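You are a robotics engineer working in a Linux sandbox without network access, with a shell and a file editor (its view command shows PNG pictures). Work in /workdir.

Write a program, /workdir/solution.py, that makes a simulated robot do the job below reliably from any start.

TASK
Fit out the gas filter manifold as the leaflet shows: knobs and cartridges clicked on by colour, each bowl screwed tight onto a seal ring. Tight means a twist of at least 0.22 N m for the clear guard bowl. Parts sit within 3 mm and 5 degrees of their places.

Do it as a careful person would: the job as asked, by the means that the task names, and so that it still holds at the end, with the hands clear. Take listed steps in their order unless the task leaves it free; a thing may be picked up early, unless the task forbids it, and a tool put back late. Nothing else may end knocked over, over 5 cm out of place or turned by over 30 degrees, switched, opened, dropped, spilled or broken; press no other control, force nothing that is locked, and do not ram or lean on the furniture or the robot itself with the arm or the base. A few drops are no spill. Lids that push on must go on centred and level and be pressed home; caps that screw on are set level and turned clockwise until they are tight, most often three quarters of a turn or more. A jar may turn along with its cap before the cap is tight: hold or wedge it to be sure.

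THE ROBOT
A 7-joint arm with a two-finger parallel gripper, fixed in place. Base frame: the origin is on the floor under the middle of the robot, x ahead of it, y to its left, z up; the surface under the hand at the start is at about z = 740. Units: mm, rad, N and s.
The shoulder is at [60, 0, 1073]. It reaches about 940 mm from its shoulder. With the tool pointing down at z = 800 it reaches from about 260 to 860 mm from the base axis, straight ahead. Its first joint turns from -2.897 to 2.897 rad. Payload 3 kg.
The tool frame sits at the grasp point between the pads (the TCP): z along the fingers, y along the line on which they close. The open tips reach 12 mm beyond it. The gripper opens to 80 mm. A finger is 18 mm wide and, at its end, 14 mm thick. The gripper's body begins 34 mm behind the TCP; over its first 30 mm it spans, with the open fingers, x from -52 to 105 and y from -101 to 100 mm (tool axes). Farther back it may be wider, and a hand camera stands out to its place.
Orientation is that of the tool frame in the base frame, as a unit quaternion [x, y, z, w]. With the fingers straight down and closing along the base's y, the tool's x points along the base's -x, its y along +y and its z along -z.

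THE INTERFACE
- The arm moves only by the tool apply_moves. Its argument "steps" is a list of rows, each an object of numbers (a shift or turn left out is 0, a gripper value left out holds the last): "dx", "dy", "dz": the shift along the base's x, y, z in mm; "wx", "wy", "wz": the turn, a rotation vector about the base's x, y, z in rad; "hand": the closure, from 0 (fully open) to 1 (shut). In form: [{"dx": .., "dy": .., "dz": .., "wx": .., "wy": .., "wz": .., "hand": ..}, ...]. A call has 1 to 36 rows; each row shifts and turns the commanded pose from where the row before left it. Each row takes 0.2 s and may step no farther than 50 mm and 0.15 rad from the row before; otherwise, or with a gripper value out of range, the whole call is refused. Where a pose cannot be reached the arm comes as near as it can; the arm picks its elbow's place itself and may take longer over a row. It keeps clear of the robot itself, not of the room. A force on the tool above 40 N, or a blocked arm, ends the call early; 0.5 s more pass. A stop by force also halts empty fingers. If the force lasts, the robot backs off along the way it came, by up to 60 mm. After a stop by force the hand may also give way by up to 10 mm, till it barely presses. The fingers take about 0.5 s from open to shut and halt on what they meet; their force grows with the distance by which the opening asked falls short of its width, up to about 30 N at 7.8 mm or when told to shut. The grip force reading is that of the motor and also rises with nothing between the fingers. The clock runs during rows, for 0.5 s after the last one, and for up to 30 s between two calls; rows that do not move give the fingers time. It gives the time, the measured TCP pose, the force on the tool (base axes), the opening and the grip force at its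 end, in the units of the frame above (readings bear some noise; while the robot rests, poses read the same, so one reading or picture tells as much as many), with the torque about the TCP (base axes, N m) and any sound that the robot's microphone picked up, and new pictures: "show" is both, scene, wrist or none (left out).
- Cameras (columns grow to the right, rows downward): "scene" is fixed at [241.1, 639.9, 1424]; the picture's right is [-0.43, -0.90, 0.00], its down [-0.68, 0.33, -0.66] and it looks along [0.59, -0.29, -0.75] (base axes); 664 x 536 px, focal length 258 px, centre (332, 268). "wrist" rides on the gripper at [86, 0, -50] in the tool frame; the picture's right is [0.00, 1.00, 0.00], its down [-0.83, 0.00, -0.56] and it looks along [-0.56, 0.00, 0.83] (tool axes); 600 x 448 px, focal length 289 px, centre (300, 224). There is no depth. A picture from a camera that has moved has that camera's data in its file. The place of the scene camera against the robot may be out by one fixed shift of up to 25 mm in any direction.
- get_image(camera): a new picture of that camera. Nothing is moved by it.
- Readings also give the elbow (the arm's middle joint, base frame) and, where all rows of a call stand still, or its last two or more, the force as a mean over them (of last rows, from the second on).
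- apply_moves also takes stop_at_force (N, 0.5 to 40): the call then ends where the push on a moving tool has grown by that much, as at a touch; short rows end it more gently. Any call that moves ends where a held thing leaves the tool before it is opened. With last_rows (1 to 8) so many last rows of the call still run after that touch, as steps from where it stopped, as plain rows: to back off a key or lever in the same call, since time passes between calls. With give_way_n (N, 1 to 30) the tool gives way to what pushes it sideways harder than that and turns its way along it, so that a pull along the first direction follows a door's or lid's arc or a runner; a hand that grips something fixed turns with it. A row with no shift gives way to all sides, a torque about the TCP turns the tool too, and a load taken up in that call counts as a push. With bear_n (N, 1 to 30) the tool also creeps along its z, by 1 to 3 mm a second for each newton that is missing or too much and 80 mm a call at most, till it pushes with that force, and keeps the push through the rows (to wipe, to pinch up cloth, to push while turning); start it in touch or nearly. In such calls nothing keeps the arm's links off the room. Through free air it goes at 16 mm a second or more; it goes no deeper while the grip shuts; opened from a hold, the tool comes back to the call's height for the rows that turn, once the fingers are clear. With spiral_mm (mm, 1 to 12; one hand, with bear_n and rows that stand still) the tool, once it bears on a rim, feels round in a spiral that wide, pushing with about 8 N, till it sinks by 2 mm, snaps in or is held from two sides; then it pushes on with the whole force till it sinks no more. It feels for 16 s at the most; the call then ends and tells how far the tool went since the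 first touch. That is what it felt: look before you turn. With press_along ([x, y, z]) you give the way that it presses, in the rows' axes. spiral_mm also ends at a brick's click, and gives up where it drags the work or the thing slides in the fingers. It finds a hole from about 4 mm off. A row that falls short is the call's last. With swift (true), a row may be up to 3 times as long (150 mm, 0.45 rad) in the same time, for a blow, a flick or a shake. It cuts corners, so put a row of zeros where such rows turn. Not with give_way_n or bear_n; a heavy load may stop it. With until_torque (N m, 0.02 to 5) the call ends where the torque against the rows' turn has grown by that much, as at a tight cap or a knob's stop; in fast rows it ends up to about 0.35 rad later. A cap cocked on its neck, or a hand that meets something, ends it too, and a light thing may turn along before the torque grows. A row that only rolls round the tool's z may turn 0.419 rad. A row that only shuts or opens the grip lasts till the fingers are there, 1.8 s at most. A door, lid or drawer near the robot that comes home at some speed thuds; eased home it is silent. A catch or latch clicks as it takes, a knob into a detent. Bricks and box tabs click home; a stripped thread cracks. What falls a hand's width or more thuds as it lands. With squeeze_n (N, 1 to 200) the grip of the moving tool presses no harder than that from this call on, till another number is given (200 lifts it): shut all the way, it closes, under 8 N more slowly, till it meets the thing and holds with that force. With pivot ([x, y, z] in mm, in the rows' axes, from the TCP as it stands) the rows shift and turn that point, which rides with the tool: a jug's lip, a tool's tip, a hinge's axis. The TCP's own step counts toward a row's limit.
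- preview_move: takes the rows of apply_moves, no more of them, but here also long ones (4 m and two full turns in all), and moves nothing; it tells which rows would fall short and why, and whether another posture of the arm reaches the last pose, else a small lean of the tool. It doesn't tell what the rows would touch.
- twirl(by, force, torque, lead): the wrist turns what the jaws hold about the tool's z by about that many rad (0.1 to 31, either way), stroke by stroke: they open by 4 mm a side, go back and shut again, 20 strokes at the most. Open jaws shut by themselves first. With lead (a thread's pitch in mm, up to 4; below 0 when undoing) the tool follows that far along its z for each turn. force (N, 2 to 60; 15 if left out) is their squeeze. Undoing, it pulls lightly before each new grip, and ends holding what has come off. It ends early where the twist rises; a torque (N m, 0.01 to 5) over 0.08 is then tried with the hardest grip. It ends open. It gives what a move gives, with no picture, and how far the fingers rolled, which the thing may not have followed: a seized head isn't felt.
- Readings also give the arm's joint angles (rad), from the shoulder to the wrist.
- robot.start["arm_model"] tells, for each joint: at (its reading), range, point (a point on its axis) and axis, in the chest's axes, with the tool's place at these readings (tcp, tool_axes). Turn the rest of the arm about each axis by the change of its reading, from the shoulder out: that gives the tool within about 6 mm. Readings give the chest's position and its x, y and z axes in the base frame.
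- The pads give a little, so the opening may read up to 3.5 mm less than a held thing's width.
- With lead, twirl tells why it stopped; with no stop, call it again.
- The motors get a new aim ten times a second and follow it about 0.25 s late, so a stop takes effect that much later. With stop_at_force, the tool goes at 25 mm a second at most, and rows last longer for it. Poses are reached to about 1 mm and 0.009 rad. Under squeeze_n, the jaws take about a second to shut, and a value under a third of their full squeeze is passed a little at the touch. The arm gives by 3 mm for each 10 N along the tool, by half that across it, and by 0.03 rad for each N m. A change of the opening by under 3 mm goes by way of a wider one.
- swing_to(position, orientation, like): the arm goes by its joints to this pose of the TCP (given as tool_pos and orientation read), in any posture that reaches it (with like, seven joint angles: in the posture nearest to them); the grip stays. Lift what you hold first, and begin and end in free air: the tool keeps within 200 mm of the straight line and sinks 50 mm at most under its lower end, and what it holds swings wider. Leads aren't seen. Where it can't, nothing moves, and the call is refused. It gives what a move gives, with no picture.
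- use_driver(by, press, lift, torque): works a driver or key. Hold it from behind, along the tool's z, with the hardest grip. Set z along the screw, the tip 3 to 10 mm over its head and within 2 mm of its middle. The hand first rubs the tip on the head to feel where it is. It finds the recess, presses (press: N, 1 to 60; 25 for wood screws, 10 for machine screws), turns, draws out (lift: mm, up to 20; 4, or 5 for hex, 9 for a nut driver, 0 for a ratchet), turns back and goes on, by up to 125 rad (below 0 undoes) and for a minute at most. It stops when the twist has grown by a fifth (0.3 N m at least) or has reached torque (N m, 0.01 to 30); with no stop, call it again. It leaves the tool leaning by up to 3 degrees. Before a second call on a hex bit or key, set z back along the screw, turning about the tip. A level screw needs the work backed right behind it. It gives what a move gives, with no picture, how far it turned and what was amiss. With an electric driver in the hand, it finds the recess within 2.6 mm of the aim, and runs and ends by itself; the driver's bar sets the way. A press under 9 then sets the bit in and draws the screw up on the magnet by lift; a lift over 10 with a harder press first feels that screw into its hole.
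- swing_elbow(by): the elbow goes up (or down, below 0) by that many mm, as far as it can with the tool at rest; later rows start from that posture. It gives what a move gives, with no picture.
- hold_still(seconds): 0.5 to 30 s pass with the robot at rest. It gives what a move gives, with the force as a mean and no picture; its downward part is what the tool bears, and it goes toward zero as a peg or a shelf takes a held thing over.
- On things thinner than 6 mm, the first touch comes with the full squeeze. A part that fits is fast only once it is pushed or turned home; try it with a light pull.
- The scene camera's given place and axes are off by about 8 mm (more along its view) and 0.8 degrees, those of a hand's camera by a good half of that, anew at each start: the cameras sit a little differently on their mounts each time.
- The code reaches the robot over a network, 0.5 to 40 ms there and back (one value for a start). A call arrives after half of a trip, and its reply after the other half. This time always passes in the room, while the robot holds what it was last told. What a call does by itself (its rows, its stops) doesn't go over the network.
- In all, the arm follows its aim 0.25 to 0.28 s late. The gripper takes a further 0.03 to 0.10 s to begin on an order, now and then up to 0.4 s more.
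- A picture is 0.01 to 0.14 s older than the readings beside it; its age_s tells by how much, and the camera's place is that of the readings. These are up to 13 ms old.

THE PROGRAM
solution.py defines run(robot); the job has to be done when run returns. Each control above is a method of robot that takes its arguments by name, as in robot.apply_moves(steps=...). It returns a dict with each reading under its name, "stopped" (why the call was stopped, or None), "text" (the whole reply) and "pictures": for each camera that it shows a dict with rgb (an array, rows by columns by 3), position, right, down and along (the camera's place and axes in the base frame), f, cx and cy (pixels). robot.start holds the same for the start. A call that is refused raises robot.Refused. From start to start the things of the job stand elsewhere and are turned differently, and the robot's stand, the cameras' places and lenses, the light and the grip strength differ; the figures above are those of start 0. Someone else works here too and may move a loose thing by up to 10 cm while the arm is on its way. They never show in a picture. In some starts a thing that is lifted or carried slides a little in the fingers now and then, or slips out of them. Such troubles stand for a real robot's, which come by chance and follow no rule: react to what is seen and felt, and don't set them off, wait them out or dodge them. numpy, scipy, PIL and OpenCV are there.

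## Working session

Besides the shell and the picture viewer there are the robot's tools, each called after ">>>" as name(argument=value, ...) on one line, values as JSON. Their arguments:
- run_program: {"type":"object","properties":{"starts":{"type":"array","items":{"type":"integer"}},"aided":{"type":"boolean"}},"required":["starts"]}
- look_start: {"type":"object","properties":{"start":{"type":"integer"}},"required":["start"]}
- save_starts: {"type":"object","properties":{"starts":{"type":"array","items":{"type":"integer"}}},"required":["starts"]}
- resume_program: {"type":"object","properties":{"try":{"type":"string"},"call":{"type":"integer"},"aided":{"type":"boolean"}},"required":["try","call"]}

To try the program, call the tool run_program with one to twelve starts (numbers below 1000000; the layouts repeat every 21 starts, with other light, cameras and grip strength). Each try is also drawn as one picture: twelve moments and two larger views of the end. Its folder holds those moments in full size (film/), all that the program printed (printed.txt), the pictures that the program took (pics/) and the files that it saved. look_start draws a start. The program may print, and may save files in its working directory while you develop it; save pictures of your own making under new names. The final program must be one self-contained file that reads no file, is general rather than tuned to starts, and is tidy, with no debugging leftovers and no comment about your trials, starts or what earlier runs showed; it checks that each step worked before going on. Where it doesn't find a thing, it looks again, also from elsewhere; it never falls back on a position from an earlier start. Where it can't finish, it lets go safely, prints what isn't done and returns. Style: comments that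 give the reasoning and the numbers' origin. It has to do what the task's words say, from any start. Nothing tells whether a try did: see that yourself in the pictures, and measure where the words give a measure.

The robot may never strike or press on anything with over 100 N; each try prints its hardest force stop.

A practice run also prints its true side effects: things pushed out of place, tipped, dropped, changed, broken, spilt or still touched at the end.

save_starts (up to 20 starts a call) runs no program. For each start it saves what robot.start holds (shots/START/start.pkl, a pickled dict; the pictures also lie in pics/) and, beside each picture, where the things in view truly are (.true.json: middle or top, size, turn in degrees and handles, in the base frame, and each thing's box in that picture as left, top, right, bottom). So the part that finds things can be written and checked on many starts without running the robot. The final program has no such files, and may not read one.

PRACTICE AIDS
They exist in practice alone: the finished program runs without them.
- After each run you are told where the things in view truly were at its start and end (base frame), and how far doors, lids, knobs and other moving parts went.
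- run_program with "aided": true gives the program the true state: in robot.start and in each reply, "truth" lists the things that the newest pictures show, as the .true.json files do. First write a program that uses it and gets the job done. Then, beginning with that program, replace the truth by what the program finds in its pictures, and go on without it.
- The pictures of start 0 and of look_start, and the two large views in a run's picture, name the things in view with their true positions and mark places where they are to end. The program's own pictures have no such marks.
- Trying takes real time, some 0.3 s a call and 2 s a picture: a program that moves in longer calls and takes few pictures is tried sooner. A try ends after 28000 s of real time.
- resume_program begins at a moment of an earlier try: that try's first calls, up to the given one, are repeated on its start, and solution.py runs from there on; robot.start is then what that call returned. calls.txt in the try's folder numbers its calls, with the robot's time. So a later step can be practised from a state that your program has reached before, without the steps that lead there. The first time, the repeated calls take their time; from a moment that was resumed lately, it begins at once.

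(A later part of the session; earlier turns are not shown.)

>>> resume_program(try="038_start182", call=447)

```text
start 182: the program ran to its end; ended at 1455 s after 559 calls; force stops 0; side effects: none; picture: runs/042_start182/film.png
truly, at the start (base frame, mm): black seal ring middle [68.0, 666.0, 760.0], turned -44.0 degrees; black seal ring middle [121.0, 614.0, 760.0], turned -44.0 degrees; black seal ring middle [174.0, 562.0, 760.0], turned -44.0 degrees; blue valve knob middle [567.0, 195.0, 758.0], turned 107.0 degrees; blue oil cartridge middle [648.0, 311.0, 787.0], turned -13.0 degrees; clear guard bowl middle [158.0, 820.0, 799.0], turned 9.0 degrees; orange valve knob middle [478.0, 171.0, 748.0], turned -26.0 degrees; orange water cartridge middle [700.0, 174.0, 797.0], turned -60.0 degrees; clear guard bowl middle [230.0, 720.0, 799.0], turned -67.0 degrees; green valve knob middle [569.0, 107.0, 758.0], turned -155.0 degrees; green oxygen cartridge middle [535.0, 279.0, 797.0], turned -86.0 degrees; clear guard bowl middle [228.0, 609.0, 809.0], turned -172.0 degrees; cartridge board middle [584.0, 204.0, 749.0], turned -47.0 degrees
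truly, at the end (base frame, mm): black seal ring middle [406.0, 491.0, 768.0], turned -75.0 degrees; black seal ring middle [468.0, 429.0, 768.0], turned -1.0 degrees; black seal ring middle [344.0, 553.0, 768.0], turned -167.0 degrees; blue valve knob middle [301.0, 510.0, 781.0], turned 137.0 degrees; blue oil cartridge middle [617.0, 422.0, 787.0], turned -71.0 degrees; clear guard bowl middle [158.0, 820.0, 799.0], turned 9.0 degrees; orange valve knob middle [363.0, 448.0, 781.0], turned -11.0 degrees; orange water cartridge middle [406.0, 491.0, 826.0], turned -16.0 degrees; clear guard bowl middle [230.0, 720.0, 799.0], turned -67.0 degrees; green valve knob middle [425.0, 386.0, 781.0], turned -125.0 degrees; green oxygen cartridge middle [468.0, 429.0, 826.0], turned -70.0 degrees; clear guard bowl middle [220.0, 426.0, 799.0], turned -172.0 degrees; gas filter leaflet middle [801.0, 598.0, 873.0], turned -38.0 degrees; cartridge board middle [584.0, 204.0, 749.0], turned -47.0 degrees; filter manifold middle [388.0, 473.0, 764.0], turned -45.0 degrees
Giving up: the searches and tries for the cartridges are used up.
```

```bash
cd /workdir; cat runs/042_start182/notes.txt | cut -c1-220 | tail -120; cat runs/042_start182/printed.txt | tail -20
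```

```text
[ 298   1105]   like blue cartridge 0.78
[ 302   1112]  gripped w 25.20 grip [-0.0, 0.0, 86.4]
[ 302   1112] GOAL stand [125.0, -197.0, 47.0] 0
[ 306   1115]   held blue cartridge w 25.20 slide 0.00
[ 308   1118]   held blue cartridge w 25.20 slide 0.00
[ 309   1121] stop apply_moves stopped in row 15: the force on the tool changed by as much as was ask [0.2, -0.4, 0.6] z 826.50
[ 311   1124] PICK blue cartridge [126.0, -197.0, 47.0] slant 0 skew 0.00 [0.0, 0.0, 82.0] [0.0, 0.0, 3.0] R699 out0.0 sd0.0 roll-0.1
[ 316   1128]   like blue cartridge 0.72
[ 316   1128]   flip cartridge 1 home 0.72 short 0.58
[ 318   1132]   like blue cartridge 0.78
[ 322   1139]  gripped w 25.10 grip [0.3, -0.0, 84.2]
[ 322   1139] GOAL stand [125.0, -197.0, 47.0] 0
[ 326   1142]   held blue cartridge w 25.10 slide 0.00
[ 328   1144]   held blue cartridge w 25.10 slide 0.00
[ 329   1148] stop apply_moves stopped in row 13: the force on the tool changed by as much as was ask [0.7, -0.8, -0.3] z 824.10
[ 331   1150] PICK blue cartridge [125.0, -196.0, 47.0] slant 0 skew 0.00 [0.0, 0.0, 82.0] [0.0, 0.0, 3.0] R698 out0.0 sd0.0 roll-0.1
[ 336   1155]   like blue cartridge 0.71
[ 336   1155]   flip cartridge 1 home 0.71 short 0.57
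[ 338   1159]   like blue cartridge 0.76
[ 343   1167]  gripped w 25.20 grip [-0.1, 0.0, 85.1]
[ 343   1167] GOAL stand [125.0, -197.0, 47.0] 0
[ 347   1170]   held blue cartridge w 25.20 slide 0.00
[ 349   1172]   held blue cartridge w 25.20 slide 0.00
[ 350   1175] stop apply_moves stopped in row 12: the force on the tool changed by as much as was ask [0.7, -0.4, 0.2] z 825.10
[ 352   1178] PICK blue cartridge [126.0, -197.0, 47.0] slant 0 skew 0.00 [0.0, 0.0, 82.0] [0.0, 0.0, 3.0] R699 out0.0 sd0.0 roll-0.1
[ 357   1182]   like blue cartridge 0.72
[ 357   1182]   flip cartridge 1 home 0.72 short 0.58
[ 359   1186]   like blue cartridge 0.77
[ 362   1192]  gripped w 25.00 grip [0.7, -0.0, 86.2]
[ 362   1192] GOAL stand [125.0, -197.0, 47.0] 0
[ 366   1195]   held blue cartridge w 25.00 slide 0.00
[ 368   1198]   held blue cartridge w 25.00 slide 0.00
[ 369   1202] stop apply_moves stopped in row 15: the force on the tool changed by as much as was ask [-0.3, 0.2, 0.1] z 826.40
[ 371   1204] PICK blue cartridge [125.0, -197.0, 47.0] slant 0 skew 0.00 [0.0, 0.0, 82.0] [0.0, 0.0, 3.0] R699 out0.0 sd0.0 roll-0.1
[ 376   1208]   like blue cartridge 0.71
[ 376   1208]   flip cartridge 1 home 0.71 short 0.57
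[ 378   1212]   like blue cartridge 0.77
[ 383   1220]  gripped w 25.20 grip [0.6, -0.0, 84.8]
[ 383   1220] GOAL stand [125.0, -197.0, 47.0] 0
[ 387   1223]   held blue cartridge w 25.20 slide 0.00
[ 389   1225]   held blue cartridge w 25.20 slide 0.00
[ 390   1229] stop apply_moves stopped in row 15: the force on the tool changed by as much as was ask [-0.4, -1.0, 0.0] z 824.90
[ 392   1232] PICK blue cartridge [126.0, -196.0, 47.0] slant 0 skew 0.00 [0.0, 0.0, 82.0] [0.0, 0.0, 3.0] R699 out0.0 sd0.0 roll-0.1
[ 397   1236]   like blue cartridge 0.72
[ 397   1236]   flip cartridge 1 home 0.72 short 0.58
[ 399   1240]   like blue cartridge 0.76
[ 403   1247]  gripped w 25.10 grip [0.2, 0.0, 85.0]
[ 403   1247] GOAL stand [125.0, -197.0, 47.0] 0
[ 407   1250]   held blue cartridge w 25.10 slide 0.00
[ 409   1253]   held blue cartridge w 25.10 slide 0.00
[ 410   1256] stop apply_moves stopped in row 14: the force on the tool changed by as much as was ask [0.2, 0.2, -0.4] z 824.90
[ 412   1259] PICK blue cartridge [125.0, -197.0, 47.0] slant 0 skew 0.00 [0.0, 0.0, 82.0] [0.0, 0.0, 3.0] R699 out0.0 sd0.0 roll-0.1
[ 417   1263]   like blue cartridge 0.73
[ 417   1263]   flip cartridge 1 home 0.73 short 0.59
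[ 420   1268]   like blue cartridge 0.77
[ 423   1274]  gripped w 25.10 grip [0.3, -0.0, 85.4]
[ 423   1274] GOAL stand [125.0, -197.0, 47.0] 0
[ 427   1277]   held blue cartridge w 25.10 slide 0.00
[ 429   1280]   held blue cartridge w 25.10 slide 0.00
[ 430   1283] stop apply_moves stopped in row 15: the force on the tool changed by as much as was ask [0.1, 0.0, 0.5] z 825.70
[ 432   1286] PICK blue cartridge [126.0, -198.0, 47.0] slant 0 skew 0.00 [0.0, 0.0, 82.0] [0.0, 0.0, 3.0] R699 out0.0 sd0.0 roll-0.1
[ 437   1290]   like blue cartridge 0.72
[ 437   1290]   flip cartridge 1 home 0.72 short 0.58
[ 439   1294]   like blue cartridge 0.79
[ 444   1302]  gripped w 24.90 grip [-0.3, 0.0, 85.6]
[ 444   1302] GOAL stand [125.0, -197.0, 47.0] 0
[ 448   1305]   held blue cartridge w 24.90 slide 0.00
[ 450   1308]   held blue cartridge w 24.90 slide 0.00
[ 451   1311] stop apply_moves stopped in row 14: the force on the tool changed by as much as was ask [-0.4, -0.3, 0.2] z 825.60
[ 453   1314] PICK blue cartridge [125.0, -196.0, 47.0] slant 0 skew 0.00 [0.0, 0.0, 82.0] [0.0, 0.0, 3.0] R698 out0.0 sd0.0 roll-0.1
[ 458   1318]   like blue cartridge 0.74
[ 458   1318]   flip cartridge 1 home 0.74 short 0.59
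[ 460   1322]   like blue cartridge 0.78
[ 464   1329]  gripped w 24.70 grip [-0.6, 0.0, 84.6]
[ 464   1329] GOAL stand [125.0, -197.0, 47.0] 0
[ 468   1332]   held blue cartridge w 24.70 slide 0.00
[ 470   1334]   held blue cartridge w 24.70 slide 0.00
[ 471   1338] stop apply_moves stopped in row 14: the force on the tool changed by as much as was ask [-0.7, 0.2, 1.1] z 824.40
[ 473   1341] PICK blue cartridge [125.0, -196.0, 47.0] slant 0 skew 0.00 [0.0, 0.0, 82.0] [0.0, 0.0, 3.0] R699 out0.0 sd0.0 roll-0.1
[ 478   1345]   like blue cartridge 0.72
[ 478   1345]   flip cartridge 1 home 0.72 short 0.57
[ 480   1349]   like blue cartridge 0.78
[ 485   1357]  gripped w 25.10 grip [0.5, 0.0, 84.5]
[ 485   1357] GOAL stand [125.0, -197.0, 47.0] 0
[ 489   1360]   held blue cartridge w 25.10 slide 0.00
[ 491   1362]   held blue cartridge w 25.10 slide 0.00
[ 492   1366] stop apply_moves stopped in row 15: the force on the tool changed by as much as was ask [0.2, -0.2, 0.7] z 824.50
[ 494   1369] PICK blue cartridge [124.0, -197.0, 47.0] slant 0 skew 0.00 [0.0, 0.0, 82.0] [0.0, 0.0, 3.0] R698 out0.0 sd0.0 roll-0.1
[ 499   1373]   like blue cartridge 0.72
[ 499   1373]   flip cartridge 1 home 0.72 short 0.59
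[ 501   1377]   like blue cartridge 0.78
[ 507   1386]  gripped w 25.20 grip [-0.4, 0.0, 84.5]
[ 507   1386] GOAL stand [125.0, -197.0, 47.0] 0
[ 511   1389]   held blue cartridge w 25.20 slide 0.00
[ 514   1392]   held blue cartridge w 25.20 slide 0.00
[ 515   1396] stop apply_moves stopped in row 15: the force on the tool changed by as much as was ask [-0.3, -0.7, 0.1] z 824.60
[ 517   1398] PICK blue cartridge [126.0, -198.0, 47.0] slant 0 skew 0.00 [0.0, 0.0, 82.0] [0.0, 0.0, 3.0] R700 out0.0 sd0.0 roll-0.1
[ 522   1403]   like blue cartridge 0.72
[ 522   1403]   flip cartridge 1 home 0.72 short 0.59
[ 524   1407]   like blue cartridge 0.77
[ 528   1414]  gripped w 25.00 grip [0.3, 0.0, 84.9]
[ 528   1414] GOAL stand [125.0, -197.0, 47.0] 0
[ 532   1416]   held blue cartridge w 25.00 slide 0.00
[ 534   1419]   held blue cartridge w 25.00 slide 0.00
[ 535   1423] stop apply_moves stopped in row 16: the force on the tool changed by as much as was ask [1.0, 0.0, -0.1] z 824.70
[ 537   1426] PICK blue cartridge [125.0, -196.0, 47.0] slant 0 skew 0.00 [0.0, 0.0, 82.0] [0.0, 0.0, 3.0] R698 out0.0 sd0.0 roll-0.1
[ 542   1430]   like blue cartridge 0.71
[ 542   1430]   flip cartridge 1 home 0.71 short 0.58
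[ 545   1435]   like blue cartridge 0.77
[ 549   1442]  gripped w 25.30 grip [0.7, 0.0, 85.2]
[ 549   1442] GOAL stand [125.0, -197.0, 47.0] 0
[ 553   1445]   held blue cartridge w 25.30 slide 0.00
[ 555   1447]   held blue cartridge w 25.30 slide 0.00
[ 556   1451] stop apply_moves stopped in row 14: the force on the tool changed by as much as was ask [-0.1, 0.7, 0.2] z 825.50
[ 558   1454] PRINT Giving up: the searches and tries for the cartridges are used up.
[ 558   1454] PRINT Not done: the cartridge at the blue station.
[ 558   1454] PRINT Not done: the bowl at the green station.
[ 558   1454] PRINT Not done: the bowl at the orange station.
[ 558   1454] PRINT Not done: the bowl at the blue station.
[ 559   1455] END real 768.48
Giving up: the searches and tries for the cartridges are used up.
```

```bash
cd /workdir; wc -l src/*; cat src/8_job.py
```

```text
   73 src/1_base.py
  205 src/2_arm.py
  149 src/3_view.py
  223 src/4_shapes.py
  177 src/5_find.py
  200 src/6_scene.py
  317 src/7_hand.py
  499 src/8_job.py
 1843 total
# ---------------------------------------------------------------------------
# The job
# ---------------------------------------------------------------------------

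# Headings (from the shoulder's line of sight), slants and distances of the camera.
CALIBRATION = ((0, 0.55, 330), (1.2, 0.55, 290), (1.2, 0.2, 290), (-1.2, 0.2, 290), (-1.2, 0.55, 290))
WIDE = ((-1.1, 0.55, 370), (0, 0.7, 380), (0, 0.25, 370), (1.1, 0.55, 370))
CLOSE = ((-1.3, 0.6, 230), (0, 0.75, 230), (0, 0.2, 230), (1.3, 0.6, 230))
TIGHT = 0.3  # N m: the task's 0.22 with room for the error of the reading
PITCH = 2.0  # how far a bowl sinks in one turn


class Job:
    def __init__(self, robot):
        self.robot, self.arm = robot, Arm(robot)
        self.random = np.random.default_rng(0)
        self.mount = np.zeros(6)
        self.scene = None
        self.hunts_left = 0           # searches of the whole table that may still end in vain
        self.strokes_left = 0         # how often a part may still be raked
        self.part = self.grip = None  # the part in the hand, and its pose in the tool frame
        picture = robot.start["pictures"]["wrist"]
        self.eye = (picture["position"] - self.arm.p) @ self.arm.R
        self.sight = np.array(picture["along"]) @ self.arm.R

    # Moving and looking

    def planner(self, part, cramped=False):
        return Planner(self.scene, self.arm.model, part, cramped)

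    def travel(self, p, R):
        """To a pose, or to as near above it as leaves room all round."""
        arm, skin, step = self.arm, hand_skin(self.arm.width), 40
        if self.part:  # gently, as one carries small things near a table's edge
            skin, step = np.r_[skin, self.grip.skin(8)], 14
        ways = self.planner(self.part).ways(arm.polar, arm.model.polar(p, R), skin)
        if not any(arm.sweep(path, step) for path in ways):
            arm.unwind()
            raise Trouble("the arm finds no way there")

    def lower(self, by):
        """Straight down among things. A touch sends the hand back up, to see what has changed."""
        arm = self.arm
        if by > 0 and (arm.shift(-by * UP, step=5, stop_at_force=5) or "pop" in arm.heard):  # pop: a part came off
            self.check_grip()
            self.scene.failures.append((arm.p, arm.R))
            if self.part:  # it is stood aside, and what is fitted looked over, before it goes down there again
                self.part.misses += 1
                self.part.standing = False
            arm.shift(20 * UP, step=5)
            self.hunt(arm.p)
            raise Trouble("the hand touched something on its way down")

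    def look(self):
        """A picture from the hand. It also shows whether a held part has shifted."""
        arm, part, grip = self.arm, self.part, self.grip
        arm.shift(np.zeros(3), show="wrist")  # a row at rest, since a picture is older than the readings
        view = View(arm.reply["pictures"]["wrist"], arm, self.mount)
        if part:
            if search_hold(grip, arm, view):
                part.standing = False  # such a hold is too unsure for a seat: the part is stood up and taken anew
            part.p, part.R = arm.p + arm.R @ grip.p, arm.R @ grip.R
            view.in_front.append(part.skin(8))
            view.remount(self.mount)
        return view

    def look_round(self, target, vantages):
        """Pictures of a point from several sides; flatter ones where the arm does not reach over it."""
        model, views = self.arm.model, []
        bearing = model.polar(target, DOWN)[0]
        for heading, slant, distance in vantages:
            tips = np.arctan2(-self.sight[0], self.sight[2]) - slant - span(0, 0.9, 0.1)
            R = yawed(bearing + heading) @ turn(np.outer(tips, [0, 1, 0])) @ DOWN
            p = target - R @ (self.eye + distance * self.sight)
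            for easy in np.flatnonzero(model.solve(p, R)[1] < 1)[:1]:
                try:
                    self.travel(p[easy], R[easy])
                    views.append(self.look())
                except Trouble as trouble:
                    print(f"One view is left out: {trouble}.")
        return views

    # Finding

    def find_manifold(self):
        """Pans over the table till the manifold shows; seen from five sides it also calibrates the camera."""
        arm = self.arm
        for bearing in (None, 0.5, 1.0, -0.5, 0, -1.0, 1.5, -1.5):
            if bearing is not None:  # at a height that clears the leaflet
                path = np.linspace(arm.polar, [bearing, 480, 0, 0, 0, 0], 40)
                path[:, 2] = TABLE + 320
                arm.sweep(path)
            value, found = search_manifold(self.look(), self.random)
            if value < 0.45:  # other things reach 0.3
                continue
            found.p[2] = TABLE
            self.scene = self.scene or Scene(found, self.random)
            self.scene.manifold = found
            self.scene.move_fitted()
            views = self.look_round(found.at(0, 0, DECK), CALIBRATION)
            if len(views) > 2 and fit(found, views, leeway([20, 20, 0], [0, 0, 0.05]), self.scene.parts,
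                                      reaches=(12, 9, 6, 4, 3, 2, 2, 2), mount=self.mount).min() > 0.45:
                self.scene.move_fitted()
                return views
        raise Trouble("the manifold is not to be found")

    def survey(self):
        """Maps the table: the parts lie about the boards on either side of the manifold."""
        views = self.find_manifold()
        for side in (-1, 1):
            views += self.look_round(self.scene.manifold.at(20, 330 * side, 60), WIDE[::-side])
        self.scene.map_table(views)
        for shape, count in self.missing():
            self.scene.find_parts(shape, count, views)

    def missing(self):
        """Shapes of which parts are not accounted for, and how many; the plainest to see first."""
        needed = [(make(colour), 1) for make in (cartridge, knob) for colour in STATIONS] + [(ring(), 3), (bowl(), 3)]
        known = [(part.shape.kind, part.shape.colour) for part in self.scene.parts]
        counts = [(shape, count - known.count((shape.kind, shape.colour))) for shape, count in needed]
        return [(shape, count) for shape, count in counts if count > 0]

    def hunt(self, near):
        """Checks the loose parts about a point and looks for missing ones: there first, then all over the table."""
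        scene, near = self.scene, np.r_[near[:2], TABLE + 30]
        places = sorted((scene.manifold.at(x, y, 30) for x in (-150, 80) for y in (-450, -150, 150, 450)),
                        key=lambda place: norm(place - near)) if self.hunts_left else []
        views = []
        for place, vantages in [(near, CLOSE), (near, WIDE[::-1]), *((place, WIDE) for place in places)]:
            views = views[-4:] + self.look_round(place, vantages)
            for part in scene.loose():
                seeing = nearest_views(part.middle, views)
                nearby = part is not self.part and len(seeing) > 1 and norm(part.middle - place) < 220
                if nearby and scene.likeness(part, seeing) < 0.35:
                    scene.parts.remove(part)
            known = len(scene.parts)
            for shape, count in self.missing() if len(views) > 2 else []:
                scene.find_parts(shape, count, views)
            for part in scene.parts[known:]:
                part.views = views if norm(part.middle - near) < 130 else []
            if not self.missing():
                return
        self.hunts_left = max(self.hunts_left - 1, 0)

    def find_again(self, part):
        """Forgets where a part was thought to be, and looks for it from there."""
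        self.scene.parts.remove(part)
        self.hunt(part.middle)

    def measure_manifold(self, views):
        """It stands loose, so it is measured anew before and after each part goes on."""
        scene, stand, others = self.scene, self.scene.manifold, self.scene.others(self.part)
        if sum(stand.outline(view, others)[2].sum() for view in views) < 15:
            return  # a slanted hand may get only a glimpse of one edge, which would mislead
        fits = []
        for reaches in ((3, 2, 2), (10, 7, 5, 3, 2, 2)):  # the wide search alone may take shadows for edges
            moved = Thing(stand.shape, stand.p, stand.R)
            share = fit(moved, views, leeway([3, 3, 0], [0, 0, 0.02]), others, reaches=reaches).max()
            fits.append((share, moved))
        share, moved = max(fits, key=lambda pair: pair[0])
        if share < 0.35:
            self.find_manifold()
            raise Trouble("the manifold was not where it had been")
        scene.manifold = moved
        scene.move_fitted()

    # Picking up

    def next_move(self, kind):
        """The part to take next, with its grip: one in the way, else one that is due.

        Where there is no good grip on it, its neighbours go first. Once they have, a cramped grip is tried.
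        If there is none, or only one far out of square, the part is first raked out of its corner.
        """
        scene, shoulder = self.scene, self.arm.model.shoulder
        due = sorted((part for part in scene.loose() if part.shape.kind == kind),
                     key=lambda part: (not part.standing, norm(part.p - shoulder)))
        for wanted in ([part for part in scene.loose() if scene.in_the_way(part)], due):
            gaps = {other: min(norm(other.middle - part.middle) for part in wanted)
                    for other in scene.loose() if wanted and other not in wanted}
            neighbours = [other for other in gaps if gaps[other] < 170]  # within the sweep of the palm and the camera
            neighbours.sort(key=lambda other: gaps[other] - other.middle[2])  # the near and the tall hinder most
            options = [(part, False) for part in wanted + neighbours] + [(part, True) for part in wanted]
            for part, cramped in sorted(options, key=lambda option: option[0] in gaps and option[0].set_aside):
                if not part.standing and not part.views:  # which way up it lies shows only from near by
                    self.find_again(part)
                    return None
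                choice = self.planner(part, cramped).choose_grip(self.seat_for(part, kind))
                if cramped and (not choice or choice[0].skew > 0.5) and self.rake(part):
                    self.find_again(part)
                    return None
                if choice:
                    part.set_aside = part in gaps
                    return part, *choice
        for part in due[:1]:
            self.find_again(part)
        raise Trouble(f"no {kind} can be gripped" if due else f"a {kind} is not to be found")

    def rake(self, part):
        """Draws a part toward open table with the fingertips. Returns whether there was a stroke to try."""
        arm, opening = self.arm, part.shape.length // 3  # two tips set apart keep a long part square
        stroke = self.strokes_left and self.planner(part, cramped=True).choose_stroke(opening)
        if not stroke:
            return False
        p, R, way = stroke
        self.strokes_left -= 1
        self.travel(p + HOVER * UP, R)
        arm.jaws(opening)
        for height, step in ((25, 5), (-3, 2)):  # aiming low makes sure of the touch on its back
            arm.settle(np.r_[p[:2], arm.p[2]], 0.8)
            if arm.shift(-min(arm.p[2] - p[2] - height, arm.tips - TABLE - 2) * UP, step=step, stop_at_force=4):
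                break
        if arm.p[2] < p[2] + 8:
            arm.shift(way - 1.5 * UP, step=4, stop_at_force=15)  # riding over a rolling part takes up to 12 N
        else:  # the heap has a wall, then
            self.strokes_left = 0
        arm.shift(45 * UP, step=8)
        return True

    def seat_for(self, part, kind):
        """The part as it would sit on the manifold; None if its turn has not come or something lies there."""
        scene = self.scene
        for colour, place in scene.free_seats(part.shape.kind).items():
            if part.shape.kind == kind and part.shape.colour in (colour, None):
                seat = Thing(part.shape, scene.manifold.at(*place), scene.manifold.R, place)
                column = seat.p + np.outer(span(0, 100, 5), UP)
                strays = [other for other in scene.loose() if other is not part]
                if not any(other.covers(column, part.shape.radius + 3).any() for other in strays):
                    return seat
        return None

    def approach(self, part, grip, R):
        """Brings the open fingers round a part, making sure on the way that it is still there."""
        arm, scene = self.arm, self.scene
        self.travel(part.p - R @ grip.p + HOVER * UP, R)
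        arm.jaws(grip.opening)
        views = list(part.views)
        for last in (False, True):
            views.append(self.look())
            scene.refine(part, views)
            if scene.likeness(part, views[-1:]) < 0.3:  # a bowl seen straight down its axis gives as little as 0.37
                self.find_again(part)
                raise Trouble(f"the {part} was not where it had been")
            if not last and scene.seems_reversed(part, views[-1:]):
                part.p, part.R, part.standing = part.at(0, 0, part.shape.length), part.R @ DOWN, False
                part.views = views
                raise Trouble(f"the {part} is the other way round")
            R = turn(swing(R @ grip.axis, part.axis)) @ R
            p = part.p - R @ grip.p
            arm.align(R)
            arm.settle(np.r_[p[:2], arm.p[2]], 0.8 if last else 2.0)
            if not last:
                self.lower(arm.p[2] - p[2] - 45)  # at 45 the tips are still above the part
        if not arm.shift((p[2] - arm.p[2]) * UP, step=4, stop_at_force=4):
            arm.settle(p, 0.8)
        elif arm.p[2] > p[2] + 3:
            scene.failures.append((p, R))
            arm.shift(20 * UP, step=5)
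            self.find_again(part)
            raise Trouble(f"the fingers met something at the {part}")

    def pick(self, part, grip, R):
        arm = self.arm
        self.approach(part, grip, R)
        self.part, self.grip = part, grip.closed((part.p - arm.p) @ arm.R, part.axis @ arm.R)
        arm.jaws(0)
        self.check_grip()
        start = arm.aim_p
        if arm.shift(15 * UP, step=3, rest=3, stop_at_force=12) or arm.force[2] < -3:  # no part weighs over 1 N
            self.check_grip()
            self.scene.failures.append((start, R))
            arm.line(start, step=3, stop_at_force=12)
            self.let_go()
            self.find_again(part)
            raise Trouble(f"the {part} is caught")

    def check_grip(self):
        """The opening reads up to 3.5 mm less than the width held, and a bowl is 5 thinner than its collar."""
        part = self.part
        if part and not max(self.grip.width - 10, 0.8) < self.arm.width < self.grip.width + 2.5:  # empty, it reads 0.3
            self.scene.failures.append((self.arm.p, self.arm.R))
            self.let_go()
            self.find_again(part)
            raise Trouble(f"the {part} is not in the fingers")

    def let_go(self):
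        arm, part, grip = self.arm, self.part, self.grip
        part.p, part.R, part.views = arm.p + arm.R @ grip.p, arm.R @ grip.R, []
        self.part = self.grip = None
        arm.jaws(max(grip.opening, arm.width + GAP))

    # Putting down

    def put(self, kind):
        """Takes the held part to its seat, or else to a free spot from where the next grip can."""
        arm, part, grip = self.arm, self.part, self.grip
        seat = self.seat_for(part, kind) if part.standing and part.misses < 2 else None
        name, goal, R = self.planner(part).choose_goal(grip, seat)
        goal, entry = (seat, SEATS[kind][2]) if name == "seat" else (goal, 0)
        self.travel(goal.p - R @ grip.p + (entry + 35) * UP, R)
        views = []
        for last in (False, True):
            self.check_grip()
            views.append(self.look())
            if (goal is seat and not part.standing) or angle_between(part.axis, goal.axis) > 0.1:
                raise Trouble(f"the {part} has gone askew in the fingers")
            if goal is seat:
                self.measure_manifold(views)
                seat.p = self.scene.manifold.at(*seat.seat)
            if not last:
                arm.settle(np.r_[goal.p[:2], part.p[2]], 1.5, grip.p)
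                self.lower(part.p[2] - goal.p[2] - entry - 14)
        if goal is seat:
            arm.settle(seat.p + (entry + 5) * UP, 0.45, grip.p)
            self.seat_part(seat)
        else:
            self.set_down(name)

    def set_down(self, name):
        arm, part = self.arm, self.part
        arm.shift(-min(28, arm.tips - TABLE - 1.5) * UP, step=1.2, stop_at_force=2.5)
        self.check_grip()
        self.let_go()
        part.standing = name == "stand"
        if part.standing:
            part.p, part.R = np.r_[part.middle[:2], TABLE], np.eye(3)
        else:  # should it have to be laid down once more, then in another way
            self.scene.failures.append((arm.p, arm.R))
        arm.shift(45 * UP, step=8)
        if part.misses > 1:  # it may be the wrong way up
            self.find_again(part)

    # Fitting

    def above(self, seat):
        """How far the held part still is from its seat."""
        return (self.arm.p + self.arm.R @ self.grip.p - seat.p)[2]

    def press(self, seat, force, step=1.0):
        """Down till the part bears with that force. It aims well past home: the arm gives 0.3 mm for each newton."""
        self.arm.shift(-(self.above(seat) + 0.3 * force + 10) * UP, step=step, stop_at_force=force)
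        self.check_grip()
        return self.arm.heard

    def feel(self):
        """From a rim, feels round for the hole."""
        self.arm.shift(np.zeros(3), bear_n=9, spiral_mm=4, press_along=[0, 0, -1])
        self.arm.take_aim()
        self.check_grip()
        return self.arm.heard

    def click_on(self, seat):
        """A knob snaps at 2 N and a cartridge at 10. Unheard, a part is tried with a light pull."""
        force = {"knob": 6, "cartridge": 15}[seat.shape.kind]
        if "snap" in self.press(seat, force, 0.8) or "snap" in self.feel() or "snap" in self.press(seat, force, 0.8):
            return True
        resists = self.above(seat) < 3 and self.arm.shift(6 * UP, step=0.3, stop_at_force=3.5)
        return bool(resists) and self.above(seat) < 4

    def work_on(self, seat):
        """A ring has 0.6 mm of play, and swings in the pads where it catches: it is worked on in small circles."""
        arm, entry = self.arm, SEATS["ring"][2]
        rows = np.arange(32)
        for radius in (1.5, 2.2, 2.8):
            top = arm.aim_p + (entry + 3 - self.above(seat)) * UP
            helix = top + yawed(rows * np.pi / 4)[:, 0] * radius - np.outer(rows * 0.35, UP)
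            arm.line(top, step=3)
            if not arm.follow([(p, arm.aim_R) for p in helix], stop_at_force=16):
                arm.line(np.r_[top[:2], arm.aim_p[2]])
            self.press(seat, 7)
            if arm.tips < seat.p[2] + 1.5 or self.above(seat) < 2.5:  # caught on one side, it stays 6 mm high
                arm.shift(1.2 * UP)  # the tips are not to scrape the deck as they open
                return True
        return False

    def set_on(self, seat):
        """A bowl comes to rest on its thread 6 mm short of home, but on top of the boss at 8."""
        self.press(seat, 4)
        if self.above(seat) > SHORT + 1.2:
            self.feel()
        return self.above(seat) < SHORT + 4

    def seat_part(self, seat):
        arm, part = self.arm, self.part
        kind = part.shape.kind
        if not {"ring": self.work_on, "bowl": self.set_on}.get(kind, self.click_on)(seat):
            part.misses += 1
            arm.shift(20 * UP, step=3, stop_at_force=15)
            raise Trouble(f"the {part} did not go onto its seat")
        self.let_go()
        if kind == "bowl":
            self.screw(part, seat)
        part.seat = seat.seat
        self.scene.move_fitted()
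        self.hunts_left = max(self.hunts_left, 1)  # where it lay, it may have hidden a part that is missing
        arm.shift(50 * UP, step=8)

    def screw(self, part, seat):
        """Turns a bowl that rests on its thread till it is tight. The hand takes it anew, square on the thread."""
        arm = self.arm
        grip = Grip(part.shape, 110 * UP, np.zeros(3), DOWN)
        part.p, part.R = seat.p + SHORT * UP, seat.R
        if angle_between(arm.R[:, 2], -UP) > 0.05 or arm.p[2] < part.at(0, 0, 100)[2]:
            R = self.planner(part).reach([grip], part.p[None], part.R[None], 0)[1][0, 0]
            arm.shift(45 * UP, step=8)
            self.travel(part.at(0, 0, 155), R)
            self.measure_manifold([self.look()])
            part.p = self.scene.manifold.at(*seat.seat) + SHORT * UP
            arm.settle(np.r_[part.p[:2], arm.p[2]], 0.8)
            self.lower(arm.p[2] - part.at(0, 0, 110)[2])
        arm.settle(part.at(0, 0, 110), 0.4)
        turned = 0
        for _ in range(4):
            rolled, why = arm.twirl(12, force=25, torque=TIGHT, lead=PITCH)
            turned += rolled
            if "torque" in why and turned * PITCH / (2 * np.pi) > SHORT - 1.5:
                return
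            if why and "torque" not in why:
                break
        arm.twirl(-min(turned + 2, 31), force=25, lead=-PITCH)  # it is cocked, or the thread has not taken
        arm.jaws(grip.opening)
        arm.shift(45 * UP, step=8)
        self.find_again(part)
        raise Trouble(f"the {part} did not come tight on its ring")

    def inspect(self):
        """Looks over the uppermost part on each stem and port. One that is not home counts as loose again."""
        scene = self.scene
        fitted = [part for kind in SEATS for part in scene.parts if part.seat and part.shape.kind == kind]
        if not fitted:
            return
        views = self.look_round(scene.manifold.at(0, 0, 60), CLOSE)
        if len(views) < 3:
            raise Trouble("the manifold cannot be seen from all sides")
        self.measure_manifold(views)
        for part in {part.seat[:2]: part for part in fitted}.values():
            if not scene.is_home(part, views):
                self.find_again(part)
                raise Trouble(f"the {part} does not sit right")

    # The whole

    def fit_all(self, kinds):
        """Takes up parts and puts them down till every seat of these kinds is filled, the earlier kinds first."""
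        self.hunts_left, self.strokes_left, upset = 3, 6, False
        for _ in range(24):  # a part may take three moves, and its neighbours some more
            try:
                self.check_grip()
                due = [kind for kind in kinds if self.scene.free_seats(kind)]
                if not self.part and (upset or not due):  # a mishap may have undone what was fitted
                    self.inspect()
                    upset = False
                    if not due:
                        return
                if not self.part:
                    if self.missing() and self.hunts_left:
                        self.hunt(self.scene.manifold.p)
                    elif all(part.shape.kind != due[0] for part in self.scene.loose()):
                        break
                    move = self.next_move(due[0])
                    if not move:
                        continue
                    self.pick(*move)
                self.put(due[0] if due else None)
            except (Trouble, self.robot.Refused) as trouble:
                print(f"Trying again: {trouble}.")
                upset = True
        raise Trouble(f"the searches and tries for the {kinds[-1]}s are used up")

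    def give_up(self):
        """Puts down what the hand holds: on a free spot if there is one, else where it is."""
        if self.part:
            self.part.misses = 0
            try:
                self.put(None)
            except (Trouble, self.robot.Refused):
                if self.part:
                    self.arm.shift(-max(self.arm.p[2] - TABLE, 0) * UP, step=3, stop_at_force=3)
                    self.let_go()
        for kind in SEATS:
            for colour in self.scene.free_seats(kind) if self.scene else STATIONS:
                print(f"Not done: the {kind} at the {colour} station.")

    def run(self):
        arm = self.arm
        try:
            arm.line(np.r_[arm.p[:2], max(arm.p[2], TABLE + 300)])
            self.survey()
            for step in range(len(SEATS)):
                self.fit_all(list(SEATS)[:step + 1])
            print("Done: all knobs, rings, cartridges and bowls are fitted.")
        except (Trouble, self.robot.Refused) as trouble:
            print(f"Giving up: {trouble}.")
            self.give_up()
        arm.shift(60 * UP, step=10)


def run(robot):
    Job(robot).run()
```

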